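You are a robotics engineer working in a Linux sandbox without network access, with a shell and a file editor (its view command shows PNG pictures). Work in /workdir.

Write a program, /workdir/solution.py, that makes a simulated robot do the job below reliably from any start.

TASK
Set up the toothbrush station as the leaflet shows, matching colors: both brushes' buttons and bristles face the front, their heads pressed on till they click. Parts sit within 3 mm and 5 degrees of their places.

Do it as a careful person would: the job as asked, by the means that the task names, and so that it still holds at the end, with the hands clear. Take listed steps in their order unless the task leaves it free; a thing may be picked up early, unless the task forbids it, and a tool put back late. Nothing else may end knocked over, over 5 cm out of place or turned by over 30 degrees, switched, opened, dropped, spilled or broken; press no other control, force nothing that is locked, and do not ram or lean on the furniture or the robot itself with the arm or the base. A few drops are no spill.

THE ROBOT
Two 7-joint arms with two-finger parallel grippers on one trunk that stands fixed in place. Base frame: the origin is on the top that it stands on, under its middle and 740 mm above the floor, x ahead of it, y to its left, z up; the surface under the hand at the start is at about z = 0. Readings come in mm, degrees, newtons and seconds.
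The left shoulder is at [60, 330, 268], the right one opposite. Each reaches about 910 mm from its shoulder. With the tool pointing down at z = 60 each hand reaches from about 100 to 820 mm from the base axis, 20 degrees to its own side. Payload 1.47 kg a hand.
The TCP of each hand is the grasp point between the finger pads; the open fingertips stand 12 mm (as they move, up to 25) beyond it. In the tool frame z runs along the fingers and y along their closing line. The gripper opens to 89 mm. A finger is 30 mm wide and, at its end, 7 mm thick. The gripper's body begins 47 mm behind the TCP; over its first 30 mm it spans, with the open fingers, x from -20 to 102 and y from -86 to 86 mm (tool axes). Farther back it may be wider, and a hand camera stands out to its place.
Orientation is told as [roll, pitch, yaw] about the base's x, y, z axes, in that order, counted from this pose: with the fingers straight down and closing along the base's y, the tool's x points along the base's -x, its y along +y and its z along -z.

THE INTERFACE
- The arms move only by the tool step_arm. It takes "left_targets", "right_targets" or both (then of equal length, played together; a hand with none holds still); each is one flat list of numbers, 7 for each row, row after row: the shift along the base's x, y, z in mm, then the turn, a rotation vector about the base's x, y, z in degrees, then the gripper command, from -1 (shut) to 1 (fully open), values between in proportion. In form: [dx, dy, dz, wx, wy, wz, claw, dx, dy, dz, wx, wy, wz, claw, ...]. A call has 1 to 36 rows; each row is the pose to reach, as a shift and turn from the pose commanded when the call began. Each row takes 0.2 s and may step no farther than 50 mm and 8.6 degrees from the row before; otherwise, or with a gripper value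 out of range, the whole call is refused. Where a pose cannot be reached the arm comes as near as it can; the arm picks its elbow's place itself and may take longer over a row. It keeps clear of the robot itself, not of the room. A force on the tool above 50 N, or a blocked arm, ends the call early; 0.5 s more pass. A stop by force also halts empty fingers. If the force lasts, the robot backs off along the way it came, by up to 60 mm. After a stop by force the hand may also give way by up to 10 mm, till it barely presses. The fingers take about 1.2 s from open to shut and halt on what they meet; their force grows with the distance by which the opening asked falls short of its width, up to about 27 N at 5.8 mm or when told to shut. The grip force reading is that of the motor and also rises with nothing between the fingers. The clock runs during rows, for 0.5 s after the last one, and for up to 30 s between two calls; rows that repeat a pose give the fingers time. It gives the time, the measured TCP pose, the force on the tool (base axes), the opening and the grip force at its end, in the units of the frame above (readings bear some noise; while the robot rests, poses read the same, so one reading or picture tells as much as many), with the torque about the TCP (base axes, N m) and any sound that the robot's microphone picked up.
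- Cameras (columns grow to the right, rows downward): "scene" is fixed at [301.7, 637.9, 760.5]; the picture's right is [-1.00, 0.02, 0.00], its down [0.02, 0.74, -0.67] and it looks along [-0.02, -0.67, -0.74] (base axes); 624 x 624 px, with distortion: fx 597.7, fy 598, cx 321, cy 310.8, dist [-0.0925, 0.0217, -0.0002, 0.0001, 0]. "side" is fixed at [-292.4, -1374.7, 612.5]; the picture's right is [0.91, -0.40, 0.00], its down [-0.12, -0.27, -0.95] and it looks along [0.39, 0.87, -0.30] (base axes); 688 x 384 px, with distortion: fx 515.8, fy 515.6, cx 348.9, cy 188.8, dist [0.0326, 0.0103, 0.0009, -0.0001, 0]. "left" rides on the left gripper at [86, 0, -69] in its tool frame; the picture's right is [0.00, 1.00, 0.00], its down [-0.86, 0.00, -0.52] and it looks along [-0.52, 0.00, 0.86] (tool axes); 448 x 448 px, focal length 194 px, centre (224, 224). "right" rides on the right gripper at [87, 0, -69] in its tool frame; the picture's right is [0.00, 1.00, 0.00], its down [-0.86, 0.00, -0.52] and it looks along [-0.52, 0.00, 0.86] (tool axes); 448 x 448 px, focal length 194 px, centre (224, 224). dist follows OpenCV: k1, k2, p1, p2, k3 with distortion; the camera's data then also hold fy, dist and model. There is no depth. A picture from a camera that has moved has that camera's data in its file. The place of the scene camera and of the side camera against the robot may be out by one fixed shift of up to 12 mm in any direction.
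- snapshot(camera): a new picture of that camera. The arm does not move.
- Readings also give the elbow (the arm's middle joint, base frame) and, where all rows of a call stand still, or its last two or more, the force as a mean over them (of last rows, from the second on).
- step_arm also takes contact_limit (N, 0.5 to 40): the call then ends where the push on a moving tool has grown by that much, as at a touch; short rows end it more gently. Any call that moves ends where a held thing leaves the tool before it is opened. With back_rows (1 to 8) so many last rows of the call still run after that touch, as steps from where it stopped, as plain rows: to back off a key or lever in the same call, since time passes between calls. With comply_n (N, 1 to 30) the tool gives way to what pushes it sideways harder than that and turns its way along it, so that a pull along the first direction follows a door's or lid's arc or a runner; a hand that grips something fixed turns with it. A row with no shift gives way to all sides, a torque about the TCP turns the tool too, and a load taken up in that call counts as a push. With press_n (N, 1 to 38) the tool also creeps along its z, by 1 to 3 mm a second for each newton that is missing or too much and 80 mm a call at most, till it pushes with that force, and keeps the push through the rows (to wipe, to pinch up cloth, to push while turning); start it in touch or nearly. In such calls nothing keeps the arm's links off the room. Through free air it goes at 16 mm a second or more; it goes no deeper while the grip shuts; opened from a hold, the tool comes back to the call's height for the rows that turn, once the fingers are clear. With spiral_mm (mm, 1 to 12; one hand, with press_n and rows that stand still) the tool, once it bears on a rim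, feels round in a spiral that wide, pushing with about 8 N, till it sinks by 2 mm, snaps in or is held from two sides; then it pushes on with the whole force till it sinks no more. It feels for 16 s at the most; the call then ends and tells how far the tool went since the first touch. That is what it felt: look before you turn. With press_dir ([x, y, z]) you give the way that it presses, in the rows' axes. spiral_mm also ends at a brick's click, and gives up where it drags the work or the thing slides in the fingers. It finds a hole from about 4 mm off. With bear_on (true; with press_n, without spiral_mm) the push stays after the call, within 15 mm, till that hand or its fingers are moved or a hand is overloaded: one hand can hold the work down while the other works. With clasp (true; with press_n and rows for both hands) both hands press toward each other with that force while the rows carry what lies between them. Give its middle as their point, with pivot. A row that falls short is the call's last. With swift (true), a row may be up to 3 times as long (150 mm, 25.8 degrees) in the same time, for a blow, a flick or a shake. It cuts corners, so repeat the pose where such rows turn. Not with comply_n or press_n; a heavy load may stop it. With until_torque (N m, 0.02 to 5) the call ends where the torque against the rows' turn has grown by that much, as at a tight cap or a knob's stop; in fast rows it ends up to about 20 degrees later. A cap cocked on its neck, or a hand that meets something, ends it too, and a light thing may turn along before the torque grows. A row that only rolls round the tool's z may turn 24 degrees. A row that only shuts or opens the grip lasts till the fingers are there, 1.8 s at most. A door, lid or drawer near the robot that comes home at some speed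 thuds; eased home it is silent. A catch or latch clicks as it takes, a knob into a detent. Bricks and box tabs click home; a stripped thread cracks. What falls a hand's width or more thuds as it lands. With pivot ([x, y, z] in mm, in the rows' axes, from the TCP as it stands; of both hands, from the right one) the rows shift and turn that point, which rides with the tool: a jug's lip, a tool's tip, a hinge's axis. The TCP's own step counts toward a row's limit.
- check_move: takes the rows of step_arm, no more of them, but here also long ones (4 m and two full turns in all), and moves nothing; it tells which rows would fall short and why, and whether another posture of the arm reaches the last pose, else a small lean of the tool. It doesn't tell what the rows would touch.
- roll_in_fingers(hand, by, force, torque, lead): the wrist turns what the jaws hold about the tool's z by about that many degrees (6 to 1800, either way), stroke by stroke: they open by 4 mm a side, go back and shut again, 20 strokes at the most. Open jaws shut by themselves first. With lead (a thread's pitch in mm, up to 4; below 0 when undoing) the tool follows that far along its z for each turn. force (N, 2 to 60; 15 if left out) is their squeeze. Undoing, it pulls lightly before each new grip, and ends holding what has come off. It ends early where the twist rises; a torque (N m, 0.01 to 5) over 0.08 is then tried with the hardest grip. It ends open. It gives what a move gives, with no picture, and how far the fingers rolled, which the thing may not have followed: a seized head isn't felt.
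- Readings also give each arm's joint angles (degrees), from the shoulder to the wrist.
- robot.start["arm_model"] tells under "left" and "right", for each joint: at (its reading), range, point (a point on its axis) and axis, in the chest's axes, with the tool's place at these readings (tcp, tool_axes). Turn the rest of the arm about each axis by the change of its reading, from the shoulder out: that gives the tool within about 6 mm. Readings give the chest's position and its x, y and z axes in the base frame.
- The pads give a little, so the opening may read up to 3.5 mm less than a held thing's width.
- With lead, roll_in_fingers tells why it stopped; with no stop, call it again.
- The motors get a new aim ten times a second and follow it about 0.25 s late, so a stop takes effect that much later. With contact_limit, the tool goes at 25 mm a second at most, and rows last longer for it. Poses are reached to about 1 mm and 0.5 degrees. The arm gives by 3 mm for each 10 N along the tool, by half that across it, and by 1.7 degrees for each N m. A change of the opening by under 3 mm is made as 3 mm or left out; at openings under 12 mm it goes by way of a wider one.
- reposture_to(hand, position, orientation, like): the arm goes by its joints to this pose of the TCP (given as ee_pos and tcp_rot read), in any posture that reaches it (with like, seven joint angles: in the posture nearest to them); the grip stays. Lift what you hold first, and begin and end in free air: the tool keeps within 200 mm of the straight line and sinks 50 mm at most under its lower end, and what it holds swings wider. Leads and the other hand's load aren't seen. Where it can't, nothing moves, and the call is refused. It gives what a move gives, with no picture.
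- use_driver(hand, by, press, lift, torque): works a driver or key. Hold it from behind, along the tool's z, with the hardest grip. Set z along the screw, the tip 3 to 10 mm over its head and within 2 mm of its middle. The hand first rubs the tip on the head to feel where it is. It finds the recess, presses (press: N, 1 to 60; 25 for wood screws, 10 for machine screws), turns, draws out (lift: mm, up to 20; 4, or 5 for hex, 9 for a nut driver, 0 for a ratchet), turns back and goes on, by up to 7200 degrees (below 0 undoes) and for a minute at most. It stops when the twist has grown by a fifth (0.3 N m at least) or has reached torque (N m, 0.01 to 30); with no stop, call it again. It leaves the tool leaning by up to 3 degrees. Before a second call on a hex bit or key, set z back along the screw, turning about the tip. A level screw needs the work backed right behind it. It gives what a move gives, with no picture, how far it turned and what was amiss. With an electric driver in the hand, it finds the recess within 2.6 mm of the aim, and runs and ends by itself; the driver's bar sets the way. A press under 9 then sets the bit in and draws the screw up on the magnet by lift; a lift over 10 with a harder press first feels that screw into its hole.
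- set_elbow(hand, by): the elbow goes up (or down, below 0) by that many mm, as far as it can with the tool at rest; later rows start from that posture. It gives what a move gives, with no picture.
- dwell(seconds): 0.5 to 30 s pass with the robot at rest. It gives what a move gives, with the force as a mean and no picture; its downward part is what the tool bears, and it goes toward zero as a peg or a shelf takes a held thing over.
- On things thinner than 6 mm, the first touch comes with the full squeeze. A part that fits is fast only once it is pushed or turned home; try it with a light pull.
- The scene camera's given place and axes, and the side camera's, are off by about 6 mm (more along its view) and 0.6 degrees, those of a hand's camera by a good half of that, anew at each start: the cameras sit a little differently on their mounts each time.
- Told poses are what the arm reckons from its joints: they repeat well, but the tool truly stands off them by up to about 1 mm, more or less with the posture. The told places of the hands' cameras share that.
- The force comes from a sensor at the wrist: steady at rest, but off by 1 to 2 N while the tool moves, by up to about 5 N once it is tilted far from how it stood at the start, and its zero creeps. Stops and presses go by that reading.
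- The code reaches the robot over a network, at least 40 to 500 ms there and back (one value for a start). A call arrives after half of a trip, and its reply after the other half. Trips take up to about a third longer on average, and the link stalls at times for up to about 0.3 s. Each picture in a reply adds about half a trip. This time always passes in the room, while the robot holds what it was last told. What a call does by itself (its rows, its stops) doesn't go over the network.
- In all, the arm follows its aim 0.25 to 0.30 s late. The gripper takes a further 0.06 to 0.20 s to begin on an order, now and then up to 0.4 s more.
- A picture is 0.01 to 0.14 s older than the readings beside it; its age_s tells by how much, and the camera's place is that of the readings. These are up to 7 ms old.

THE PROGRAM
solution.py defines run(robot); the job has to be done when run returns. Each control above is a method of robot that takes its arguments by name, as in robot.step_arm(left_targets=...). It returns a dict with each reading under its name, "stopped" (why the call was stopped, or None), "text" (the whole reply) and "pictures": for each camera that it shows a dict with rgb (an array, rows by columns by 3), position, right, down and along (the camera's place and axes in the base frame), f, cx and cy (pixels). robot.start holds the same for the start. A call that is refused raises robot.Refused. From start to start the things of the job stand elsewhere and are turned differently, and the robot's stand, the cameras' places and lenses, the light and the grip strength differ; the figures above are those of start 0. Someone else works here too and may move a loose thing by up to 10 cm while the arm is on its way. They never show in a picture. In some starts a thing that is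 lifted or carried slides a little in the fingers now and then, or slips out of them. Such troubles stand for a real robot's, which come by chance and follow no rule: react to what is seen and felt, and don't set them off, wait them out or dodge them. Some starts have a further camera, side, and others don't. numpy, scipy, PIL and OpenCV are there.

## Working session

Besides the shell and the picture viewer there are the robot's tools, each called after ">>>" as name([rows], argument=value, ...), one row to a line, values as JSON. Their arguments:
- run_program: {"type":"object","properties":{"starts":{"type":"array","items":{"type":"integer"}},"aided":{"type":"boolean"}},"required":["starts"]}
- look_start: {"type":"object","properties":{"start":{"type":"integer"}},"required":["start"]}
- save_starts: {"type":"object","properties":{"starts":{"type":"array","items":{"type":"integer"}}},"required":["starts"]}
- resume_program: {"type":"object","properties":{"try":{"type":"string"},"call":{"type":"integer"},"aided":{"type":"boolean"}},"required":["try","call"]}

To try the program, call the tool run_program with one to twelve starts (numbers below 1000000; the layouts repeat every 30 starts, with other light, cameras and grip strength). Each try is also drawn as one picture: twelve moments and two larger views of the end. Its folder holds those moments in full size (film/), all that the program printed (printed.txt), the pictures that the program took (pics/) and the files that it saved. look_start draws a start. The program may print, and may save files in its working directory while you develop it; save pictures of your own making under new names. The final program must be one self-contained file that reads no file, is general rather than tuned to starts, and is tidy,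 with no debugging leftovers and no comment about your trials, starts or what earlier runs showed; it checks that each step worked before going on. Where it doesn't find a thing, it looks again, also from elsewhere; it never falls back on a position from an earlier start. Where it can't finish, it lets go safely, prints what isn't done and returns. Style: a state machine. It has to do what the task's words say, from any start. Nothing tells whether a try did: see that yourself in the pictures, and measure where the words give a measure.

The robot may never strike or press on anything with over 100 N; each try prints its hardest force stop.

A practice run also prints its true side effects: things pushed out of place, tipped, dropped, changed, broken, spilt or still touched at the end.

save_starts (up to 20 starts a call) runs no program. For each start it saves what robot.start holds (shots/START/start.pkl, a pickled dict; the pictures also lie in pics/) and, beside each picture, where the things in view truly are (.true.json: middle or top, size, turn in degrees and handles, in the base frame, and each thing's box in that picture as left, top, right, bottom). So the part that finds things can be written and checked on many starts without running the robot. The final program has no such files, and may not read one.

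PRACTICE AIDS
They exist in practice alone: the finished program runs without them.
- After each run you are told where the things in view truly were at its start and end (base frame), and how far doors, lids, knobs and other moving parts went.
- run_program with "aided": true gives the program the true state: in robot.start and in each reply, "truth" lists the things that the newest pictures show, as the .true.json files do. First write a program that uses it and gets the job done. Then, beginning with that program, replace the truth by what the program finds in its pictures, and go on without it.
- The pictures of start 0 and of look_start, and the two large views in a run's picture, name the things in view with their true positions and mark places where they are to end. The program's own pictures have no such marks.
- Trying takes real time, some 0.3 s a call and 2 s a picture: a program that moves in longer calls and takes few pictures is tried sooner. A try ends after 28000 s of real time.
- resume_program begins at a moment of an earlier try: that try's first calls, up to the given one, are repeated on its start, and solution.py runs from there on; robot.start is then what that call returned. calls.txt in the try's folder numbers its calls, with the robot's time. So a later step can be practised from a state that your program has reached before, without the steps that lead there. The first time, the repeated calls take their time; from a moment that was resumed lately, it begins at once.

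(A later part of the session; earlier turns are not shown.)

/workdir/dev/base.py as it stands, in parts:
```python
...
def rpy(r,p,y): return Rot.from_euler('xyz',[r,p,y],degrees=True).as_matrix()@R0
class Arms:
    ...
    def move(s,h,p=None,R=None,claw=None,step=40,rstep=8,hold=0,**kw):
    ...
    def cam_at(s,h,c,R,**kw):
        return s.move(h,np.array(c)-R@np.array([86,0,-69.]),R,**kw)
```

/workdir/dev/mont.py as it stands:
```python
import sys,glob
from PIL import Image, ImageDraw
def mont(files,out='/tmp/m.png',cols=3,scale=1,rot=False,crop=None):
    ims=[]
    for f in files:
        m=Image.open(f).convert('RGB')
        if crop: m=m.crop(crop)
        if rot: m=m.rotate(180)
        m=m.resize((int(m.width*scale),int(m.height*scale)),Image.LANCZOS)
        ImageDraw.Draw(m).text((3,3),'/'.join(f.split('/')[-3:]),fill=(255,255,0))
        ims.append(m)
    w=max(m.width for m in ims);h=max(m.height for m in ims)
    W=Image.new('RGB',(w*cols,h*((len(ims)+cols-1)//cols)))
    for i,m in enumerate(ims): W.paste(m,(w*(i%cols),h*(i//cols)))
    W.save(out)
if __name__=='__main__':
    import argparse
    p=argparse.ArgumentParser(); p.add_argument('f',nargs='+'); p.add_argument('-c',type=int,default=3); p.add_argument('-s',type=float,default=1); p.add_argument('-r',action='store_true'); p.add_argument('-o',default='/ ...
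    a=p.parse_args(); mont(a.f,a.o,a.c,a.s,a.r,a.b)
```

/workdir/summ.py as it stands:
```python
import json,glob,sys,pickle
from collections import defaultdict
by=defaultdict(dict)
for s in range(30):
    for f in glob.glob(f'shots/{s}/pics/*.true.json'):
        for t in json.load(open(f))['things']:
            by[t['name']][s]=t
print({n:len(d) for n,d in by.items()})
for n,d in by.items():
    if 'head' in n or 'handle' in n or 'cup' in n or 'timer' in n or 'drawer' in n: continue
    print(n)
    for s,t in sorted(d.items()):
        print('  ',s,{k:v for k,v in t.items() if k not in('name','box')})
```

View /tmp/m.png

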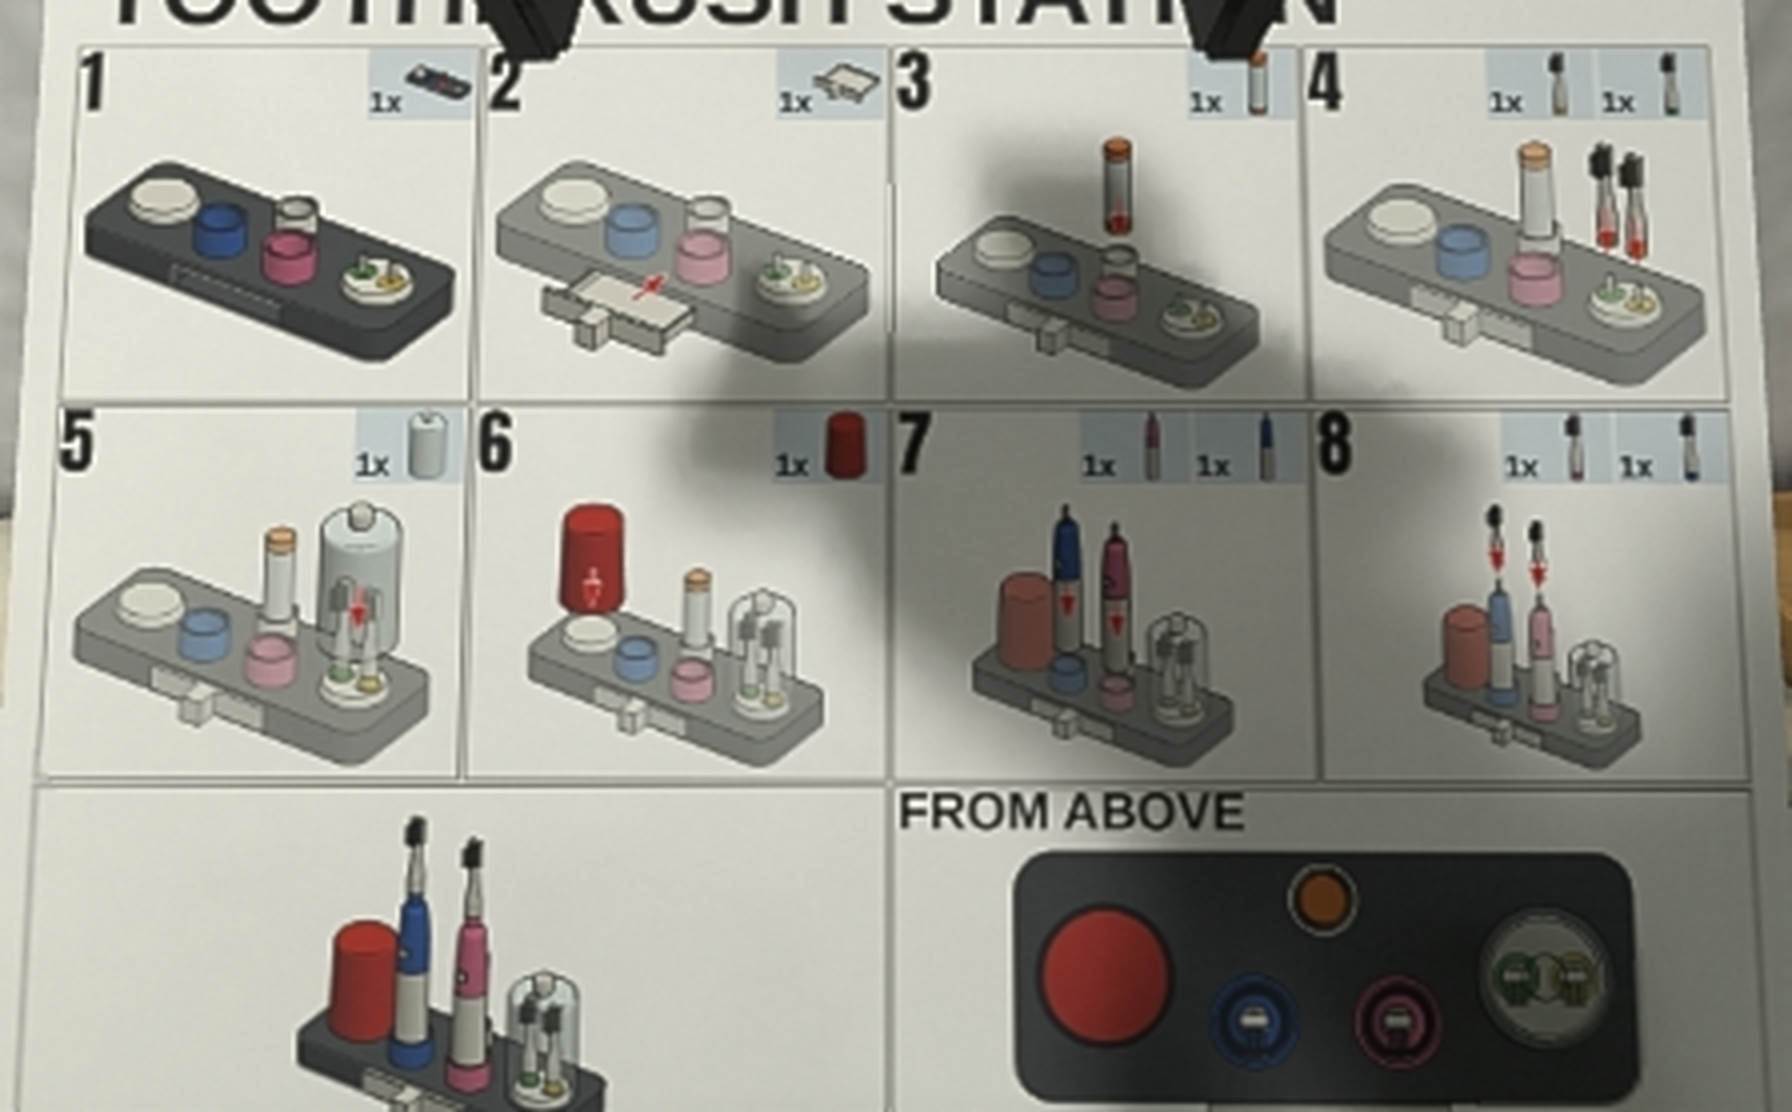

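View /tmp/m2.png

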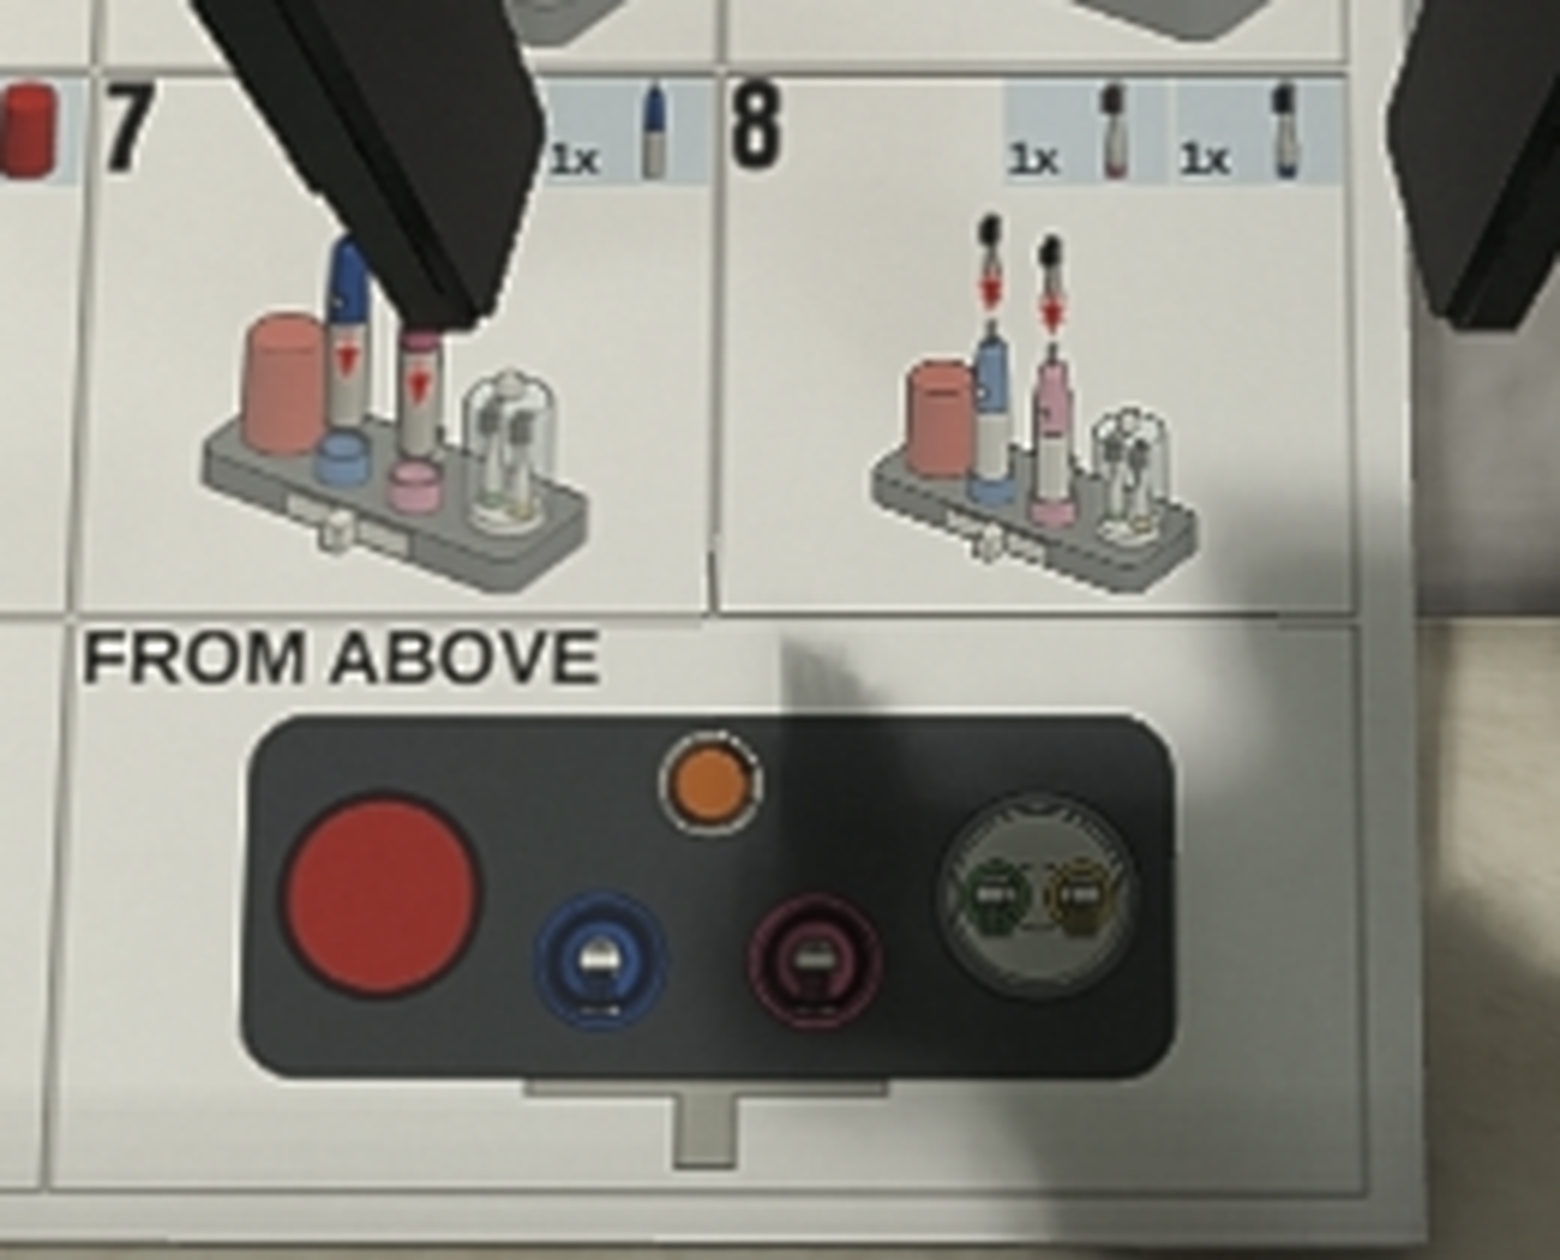

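>>> run_program(starts=[0])

```text
start 0: the program ran to its end; ended at 47 s after 38 calls; force stops 0; side effects: none; picture: runs/004_start0/film.png
truly, at the start (base frame, mm): blue toothbrush handle middle [378.0, 240.0, 91.0], turned -70.0 degrees; pink toothbrush handle middle [378.0, 160.0, 91.0], turned -115.0 degrees; green brush head middle [306.0, -230.0, 48.0], turned -90.0 degrees; yellow brush head middle [226.0, -230.0, 48.0], turned -90.0 degrees; brush head cover middle [414.0, -267.0, 64.0], turned 28.0 degrees; upturned gargle cup middle [231.0, 343.0, 48.0], turned 135.0 degrees; sand timer middle [444.0, 287.0, 48.0], turned 100.0 degrees; drip drawer middle [138.0, 132.0, 17.0], turned 140.0 degrees; blue brush head middle [226.0, -299.0, 49.0], turned -110.0 degrees; pink brush head middle [306.0, -301.0, 49.0], turned -65.0 degrees; toothbrush station base middle [348.0, -30.0, 34.0], turned -90.0 degrees; toothbrush station leaflet middle [590.0, -49.0, 133.0], turned -90.0 degrees; toothbrush board middle [308.0, -30.0, 11.0], turned -90.0 degrees
truly, at the end (base frame, mm): blue toothbrush handle middle [378.0, 240.0, 91.0], turned -70.0 degrees; pink toothbrush handle middle [378.0, 160.0, 91.0], turned -115.0 degrees; green brush head middle [306.0, -230.0, 48.0], turned -90.0 degrees; yellow brush head middle [226.0, -230.0, 48.0], turned -90.0 degrees; brush head cover middle [414.0, -267.0, 64.0], turned 28.0 degrees; upturned gargle cup middle [231.0, 343.0, 48.0], turned 135.0 degrees; sand timer middle [444.0, 287.0, 48.0], turned 100.0 degrees; drip drawer middle [138.0, 132.0, 17.0], turned 140.0 degrees; blue brush head middle [226.0, -299.0, 49.0], turned -110.0 degrees; pink brush head middle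 [306.0, -301.0, 49.0], turned -65.0 degrees; toothbrush board middle [308.0, -30.0, 11.0], turned -90.0 degrees; toothbrush station base middle [348.0, -30.0, 34.0], turned -90.0 degrees; lavender guest soap middle [367.0, 430.0, 19.0], turned -86.0 degrees; toothbrush station leaflet middle [590.0, -49.0, 133.0], turned -90.0 degrees; lavender guest soap middle [433.0, 430.0, 19.0], turned -93.0 degrees; blue guest towel middle [299.0, -552.0, 22.0], its own corners [[375.0, -650.0, 3.0], [279.0, -586.0, 3.0], [167.0, -589.0, 34.0], [352.0, -405.0, 13.0]], 30% lying open
] F [0.2, -0.1, -0.4] gap 88.8 J [57.7, 3.8, -27.2, 134.6, 8.9, 51.2, -155.8] t 11.8 []
right want [290. -30.  70.] got [291.4, -30.0, 70.3] [0.1, -9.9, 0.0] F [0.2, 0.2, 0.0] gap 88.8 J [66.4, -2.8, -12.3, 151.8, -19.5, 26.2, -108.8] t 15.0 []
right want [300. -30. 150.] got [299.8, -29.3, 149.7] [0.2, 0.1, 0.1] F [0.2, -0.1, 0.1] gap 88.8 J [70.8, -10.7, -19.2, 141.6, -4.4, 48.5, -125.3] t 17.8 []
right want [ 300. -230.  200.] got [299.8, -230.4, 200.1] [0.3, -0.1, 0.0] F [0.0, 0.1, 0.3] gap 88.8 J [52.9, -47.9, -26.7, 156.5, -20.7, 69.2, -138.3] t 20.4 []
right want [ 226. -230.  110.] got [226.1, -229.7, 109.6] [-0.1, -0.1, 0.1] F [0.0, 0.1, 0.1] gap 88.8 J [49.1, -58.3, -23.6, 177.6, -23.2, 60.5, -132.1] t 22.5 []
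right want [ 226. -299.  110.] got [226.0, -277.2, 109.8] [0.1, 0.0, 0.0] F [-0.1, 0.3, -0.1] gap 88.8 J [38.3, -69.2, -28.5, 180.1, -28.4, 69.0, -141.7] t 24.3 []
right want [ 306. -299.  110.] got [306.3, -277.3, 110.1] [-0.1, 0.3, 0.1] F [-0.3, 0.2, 0.2] gap 88.8 J [45.6, -41.5, -38.0, 167.0, -31.0, 52.4, -144.7] t 26.2 []
right want [ 306. -267.  170.] got [305.8, -245.1, 170.0] [-0.1, -0.1, 0.1] F [-0.1, -0.1, -0.1] gap 88.8 J [50.2, -46.0, -29.7, 160.2, -23.6, 63.7, -140.5] t 27.9 []
right want [ 414. -267.  160.] got [413.7, -245.5, 159.5] [-0.1, 0.0, 0.1] F [0.0, 0.1, -0.2] gap 88.8 J [58.3, -20.9, -43.6, 144.1, -18.1, 52.7, -152.2] t 30.2 []
right want [ 327. -250.  300.] got [327.1, -228.1, 299.6] [0.0, 0.0, 0.1] F [0.0, 0.0, 0.1] gap 88.8 J [55.7, -43.4, -24.7, 137.8, -16.8, 83.1, -140.7] t 33.5 []
left want [378. 200. 215.] got [377.9, 199.8, 214.6] [0.2, 0.1, -0.1] F [0.1, 0.4, -0.2] gap 88.8 J [45.8, -25.5, -21.3, 142.0, -10.3, 62.5, -148.9] t 35.7 []
left want [378. 240. 200.] got [377.4, 239.9, 199.4] [-0.1, 0.0, -0.1] F [-0.1, 0.0, -0.2] gap 88.8 J [42.6, -28.5, -24.6, 146.3, -13.2, 60.6, -153.0] t 37.5 []
left want [444. 300. 230.] got [443.9, 300.0, 229.8] [0.0, 0.1, -0.1] F [-0.1, 0.2, -0.1] gap 88.8 J [41.3, -19.5, -33.6, 133.0, -11.9, 64.0, -165.6] t 39.5 []
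left want [280. 300. 230.] got [279.6, 299.8, 229.6] [0.1, -0.4, -0.1] F [0.2, 0.2, 0.1] gap 88.8 J [33.1, -57.6, -19.1, 157.3, -16.6, 78.9, -154.3] t 42.0 []
left want [230. 132. 200.] got [229.4, 131.5, 199.9] [0.3, -0.1, -0.2] F [0.0, 0.1, 0.3] gap 88.8 J [48.8, -42.2, 0.8, 157.0, 0.3, 65.3, -130.8] t 44.4 []
left want [190. 132.  90.] got [189.5, 132.6, 90.3] [0.1, -0.1, -0.2] F [-0.1, 0.2, 0.0] gap 88.8 J [53.2, -35.8, 4.7, 173.1, 3.8, 42.8, -126.0] t 46.4 []
```

```bash
cd /workdir; ls runs/004_start0/pics/*.png | tr '\n' ' '; F=($(ls runs/004_start0/pics/*.png | grep -v 000_)); python3 dev/mont.py -r -s 1.4 ${F[@]:0:6}; python3 dev/mont.py -r -s 1.4 -o /tmp/m2.png ${F[@]:6:5};  python3 dev/mont.py -r -s 1.4 -o /tmp/m3.png ${F[@]:11:6}
```

```text
runs/004_start0/pics/000_left.png runs/004_start0/pics/000_right.png runs/004_start0/pics/000_scene.png runs/004_start0/pics/000_side.png runs/004_start0/pics/005_right.png runs/004_start0/pics/007_right.png runs/004_start0/pics/009_right.png runs/004_start0/pics/012_right.png runs/004_start0/pics/014_right.png runs/004_start0/pics/017_right.png runs/004_start0/pics/019_right.png runs/004_start0/pics/021_right.png runs/004_start0/pics/024_right.png runs/004_start0/pics/026_right.png runs/004_start0/pics/030_right.png runs/004_start0/pics/034_left.png runs/004_start0/pics/036_left.png runs/004_start0/pics/039_left.png runs/004_start0/pics/041_left.png runs/004_start0/pics/043_left.png runs/004_start0/pics/046_left.png 
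```

View /tmp/m.png

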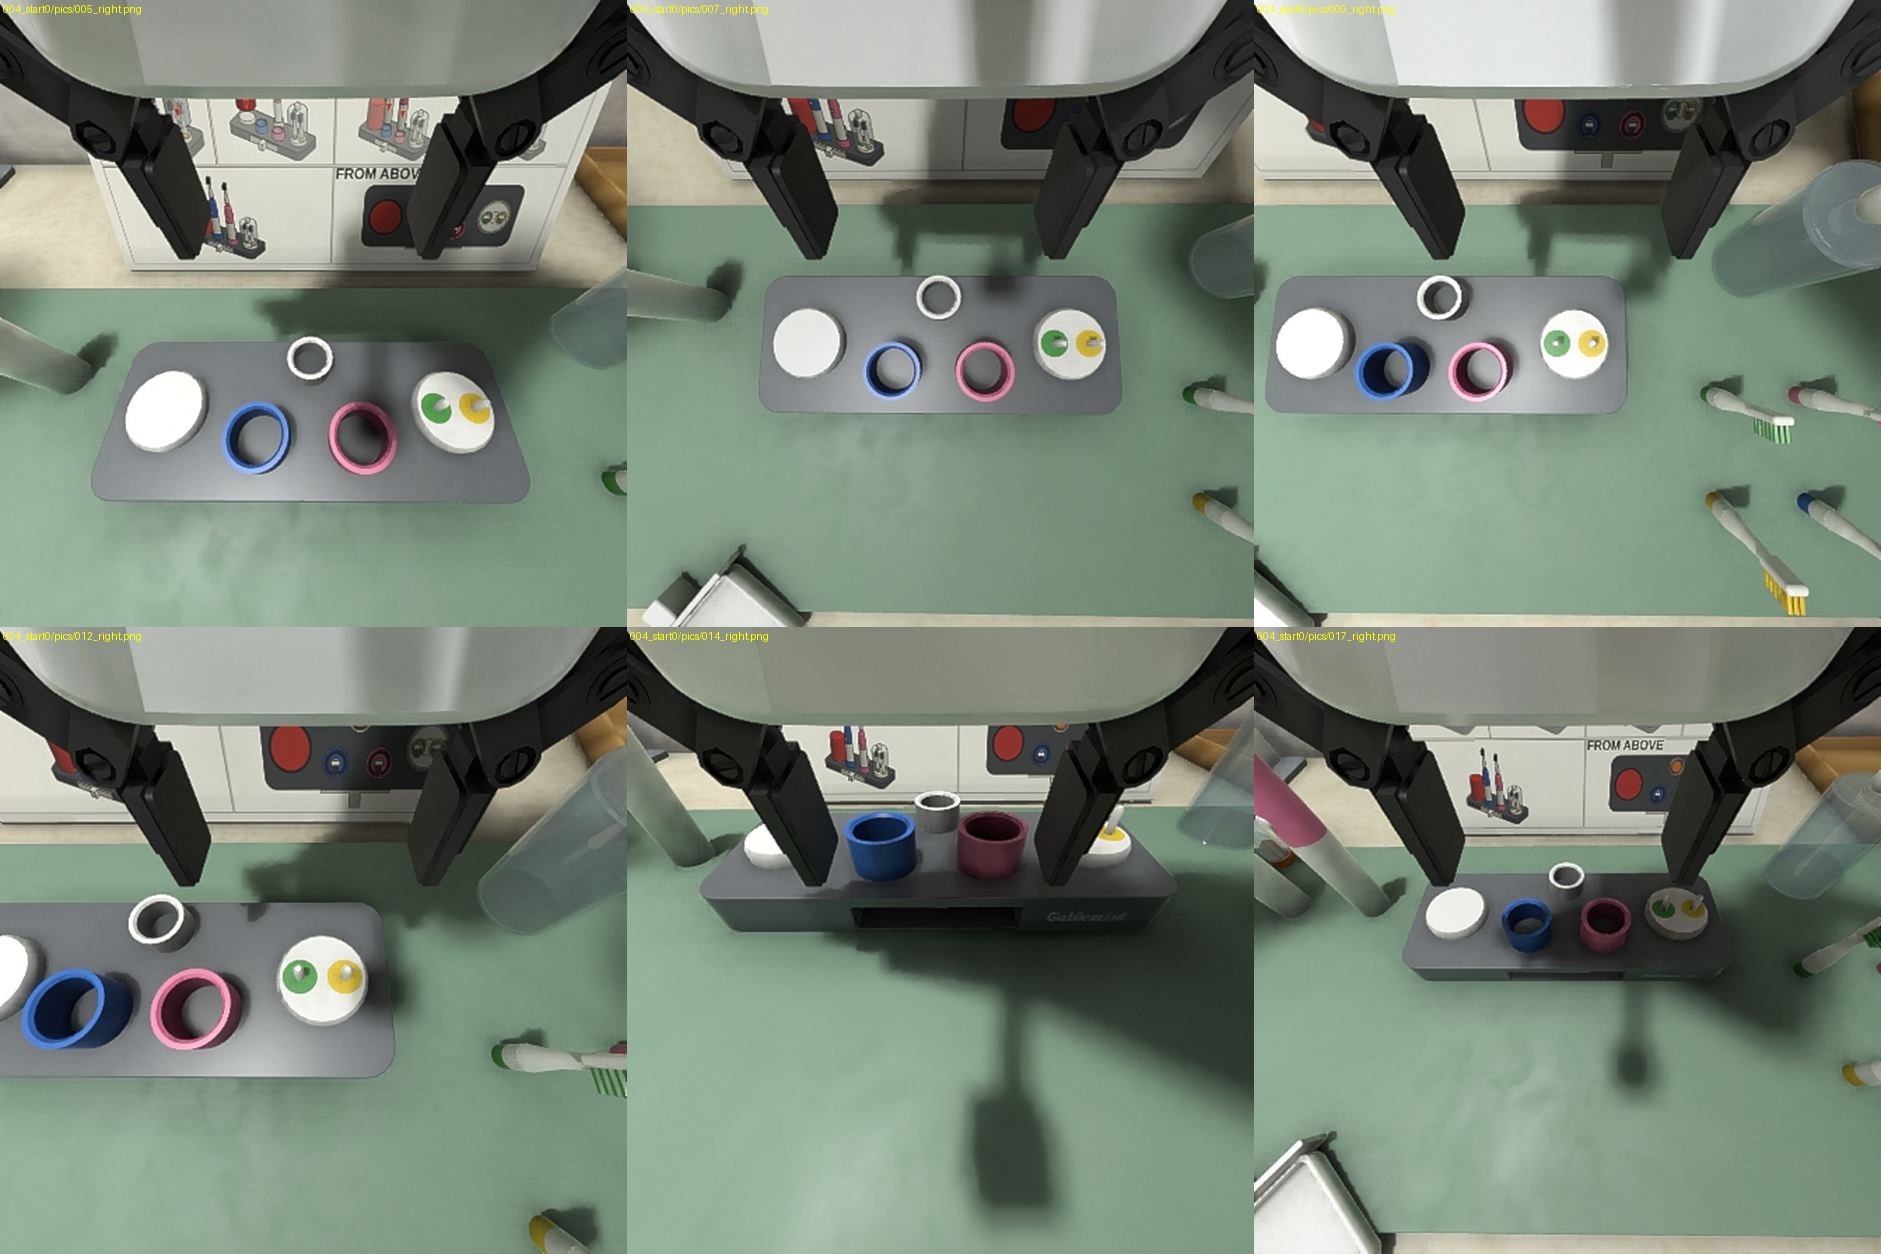

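View /tmp/m2.png

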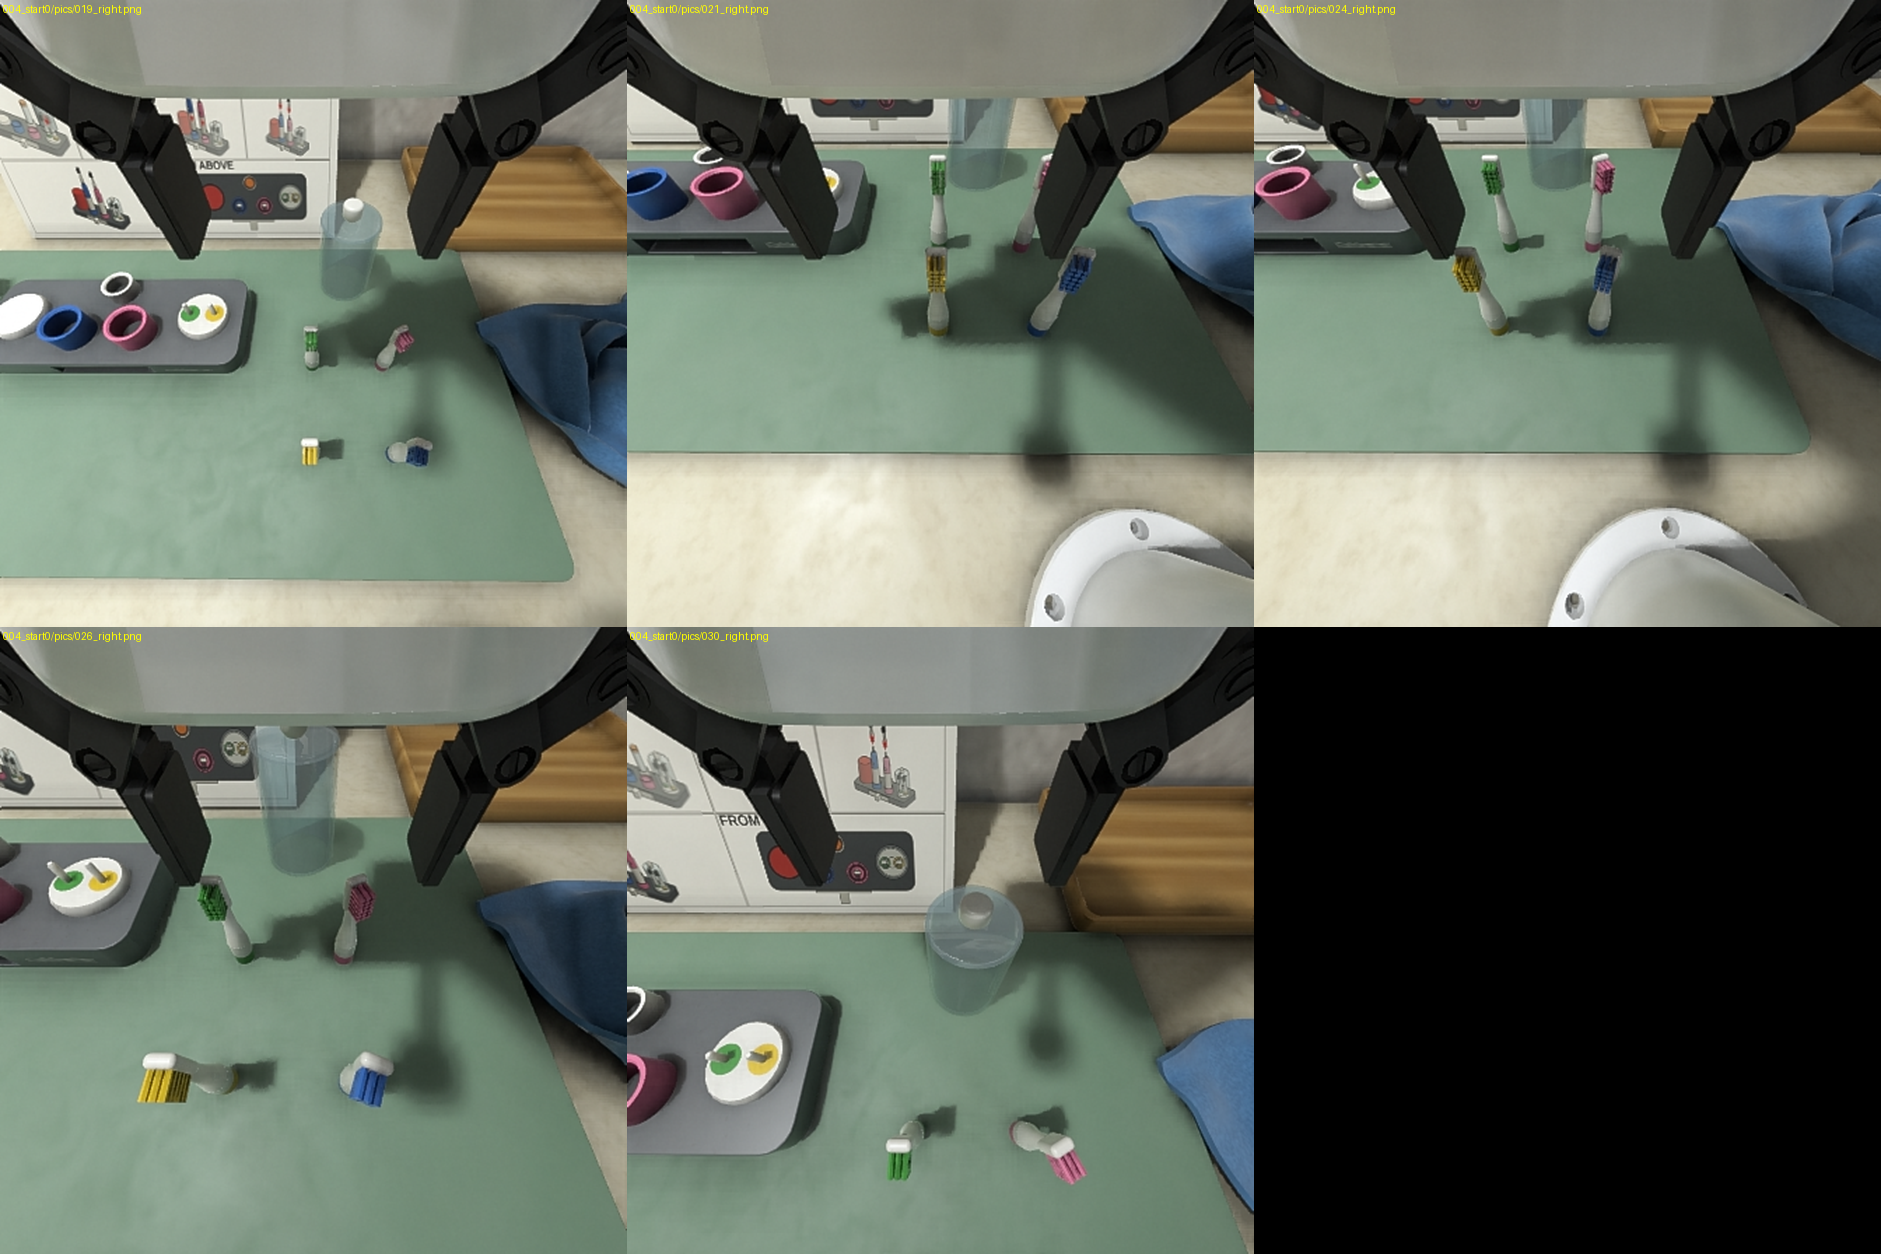

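View /tmp/m3.png

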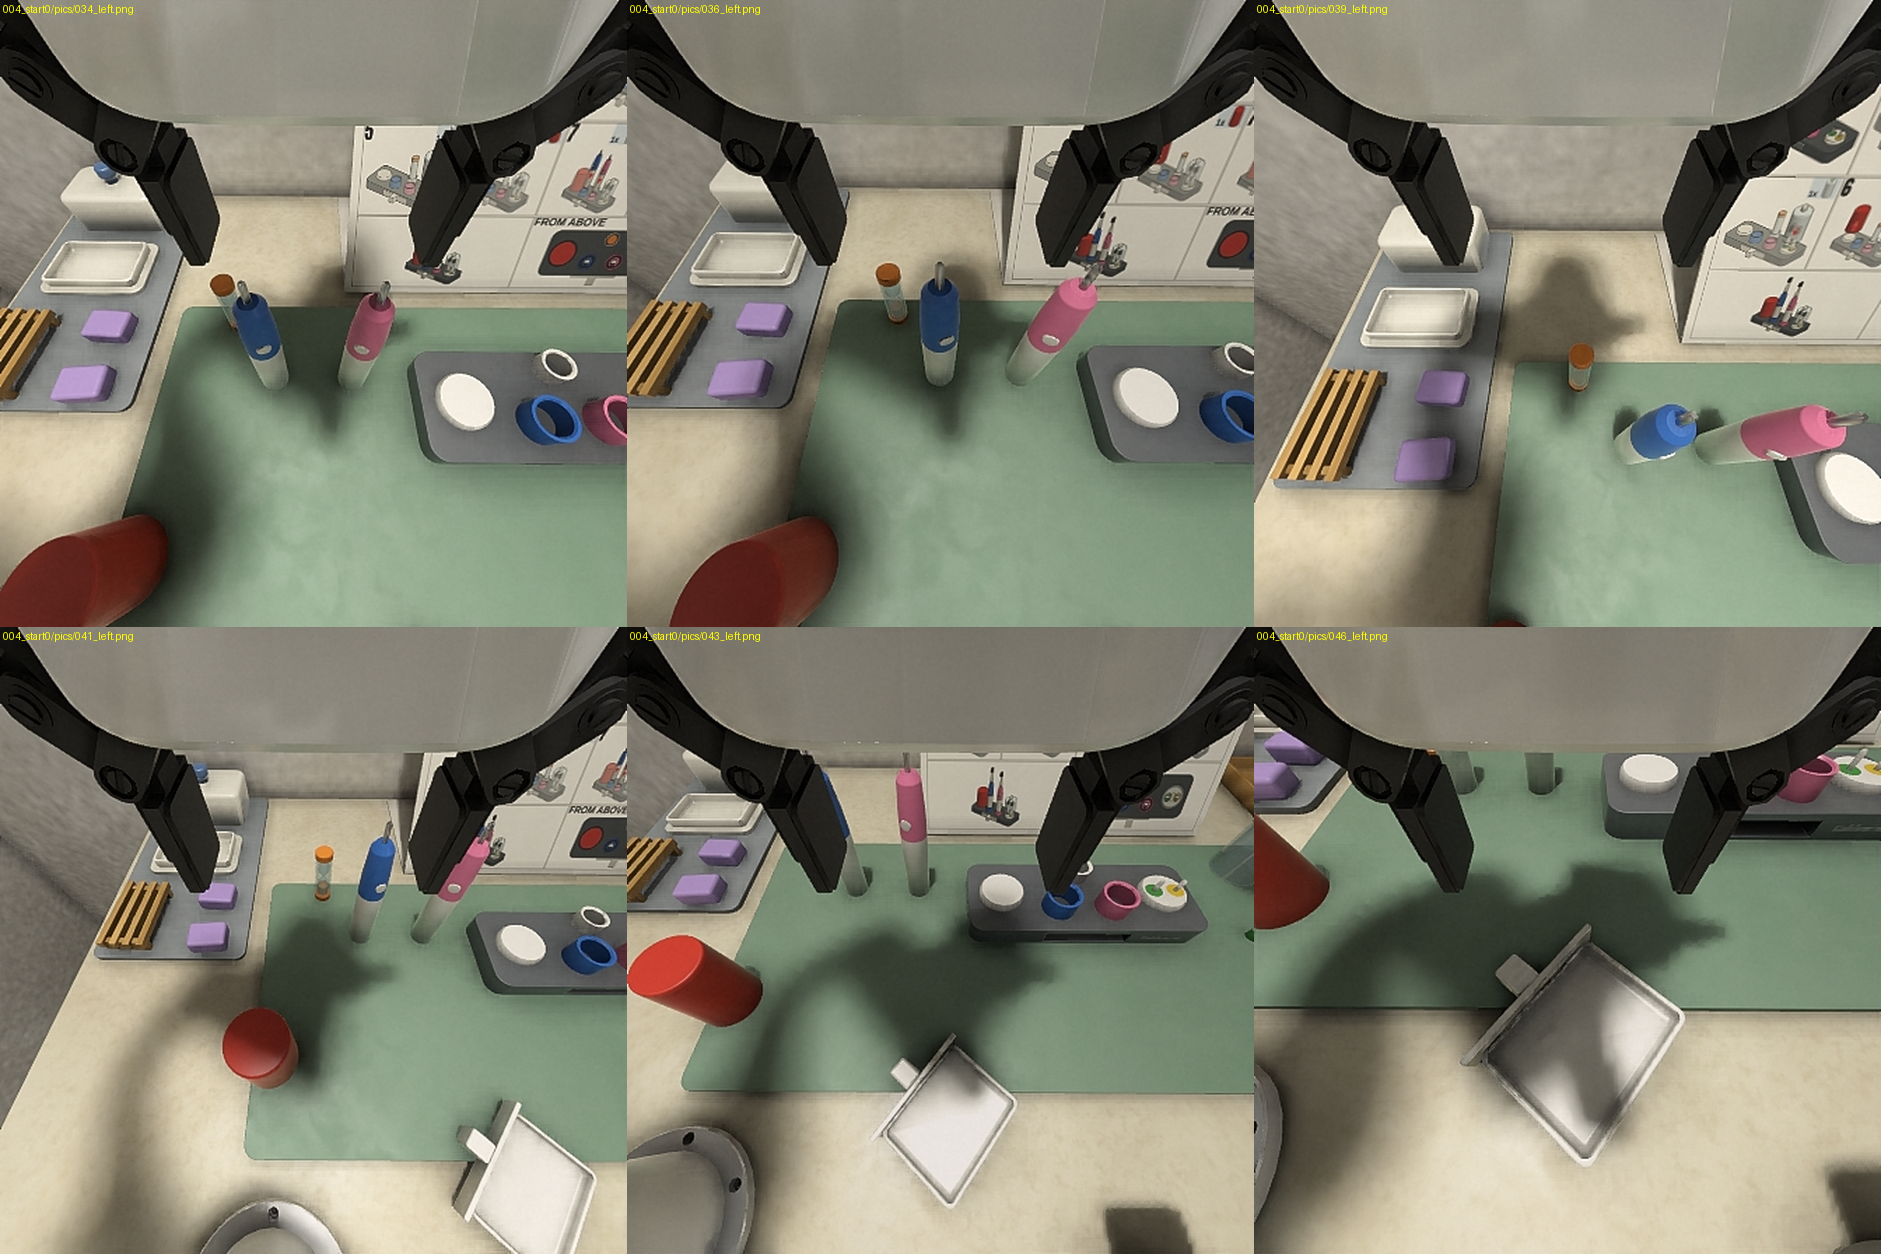

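```bash
cd /workdir
python3 - <<'E'
from PIL import Image
W=Image.new('RGB',(300*6,220*5))
for s in range(30):
    m=Image.open(f'shots/{s}/pics/000_left.png').rotate(180).crop((0,120,448,448)).resize((300,220),Image.LANCZOS)
    W.paste(m,(300*(s%6),220*(s//6)))
W.save('/tmp/m.png')
E
cat > dev/e3.py <<'E'
def run(robot):
    a=Arms(robot); data=[]
    def shot(h,tag=''):
        p=robot.snapshot(camera=h)['pictures'][h]
        data.append((h,tag,p,{k:v for k,v in a.last.items() if k not in('pictures','truth')}))
    r=robot.check_move(right_targets=[-150,-100,-330,0,0,0,1, 0,0,0,0,0,120,1]); print({k:v for k,v in r.items()})
    r=robot.check_move(right_targets=[0,0,-30,0,0,0,1]); print({k:v for k,v in r.items()})
    a.move('left',[380,120,330]); print(a.last['text']); print(a.last.keys())
    for i in range(3): a.move('left')
    for d in ([0.5,0,0],[0.5,0,0],[0,0.5,0],[0,0.5,0],[0,0,0.5],[0,0,.5],[-1,0,0],[0,-1,0]):
        a.move('left',a.cmd['left'][0]+d)
    # right camera looks at the left gripper
    a.move('left',[400,120,330],rpy(0,0,0))
    R=rpy(0,-59,90)
    a.move('right',[400,-200,330],rpy(0,0,-20))
    a.move('right',[400,-200,330],rpy(0,0,-90))
    R=rpy(0,70,-90)
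    a.cam_at('right',[400,-130,470],R); shot('right')
    a.move('left',claw=-1,hold=6); shot('right'); shot('left')
    a.move('left',R=rpy(0,0,90)); shot('right')
    a.move('left',claw=-0.3,hold=4); shot('right');shot('left')
    a.move('left',claw=0.4,hold=4); shot('right');shot('left')
    a.move('left',claw=1,hold=4); shot('right');shot('left')
    pickle.dump(data,open('data.pkl','wb'))
E
cat dev/base.py dev/e3.py > solution.py
```

```text
(no output)
```

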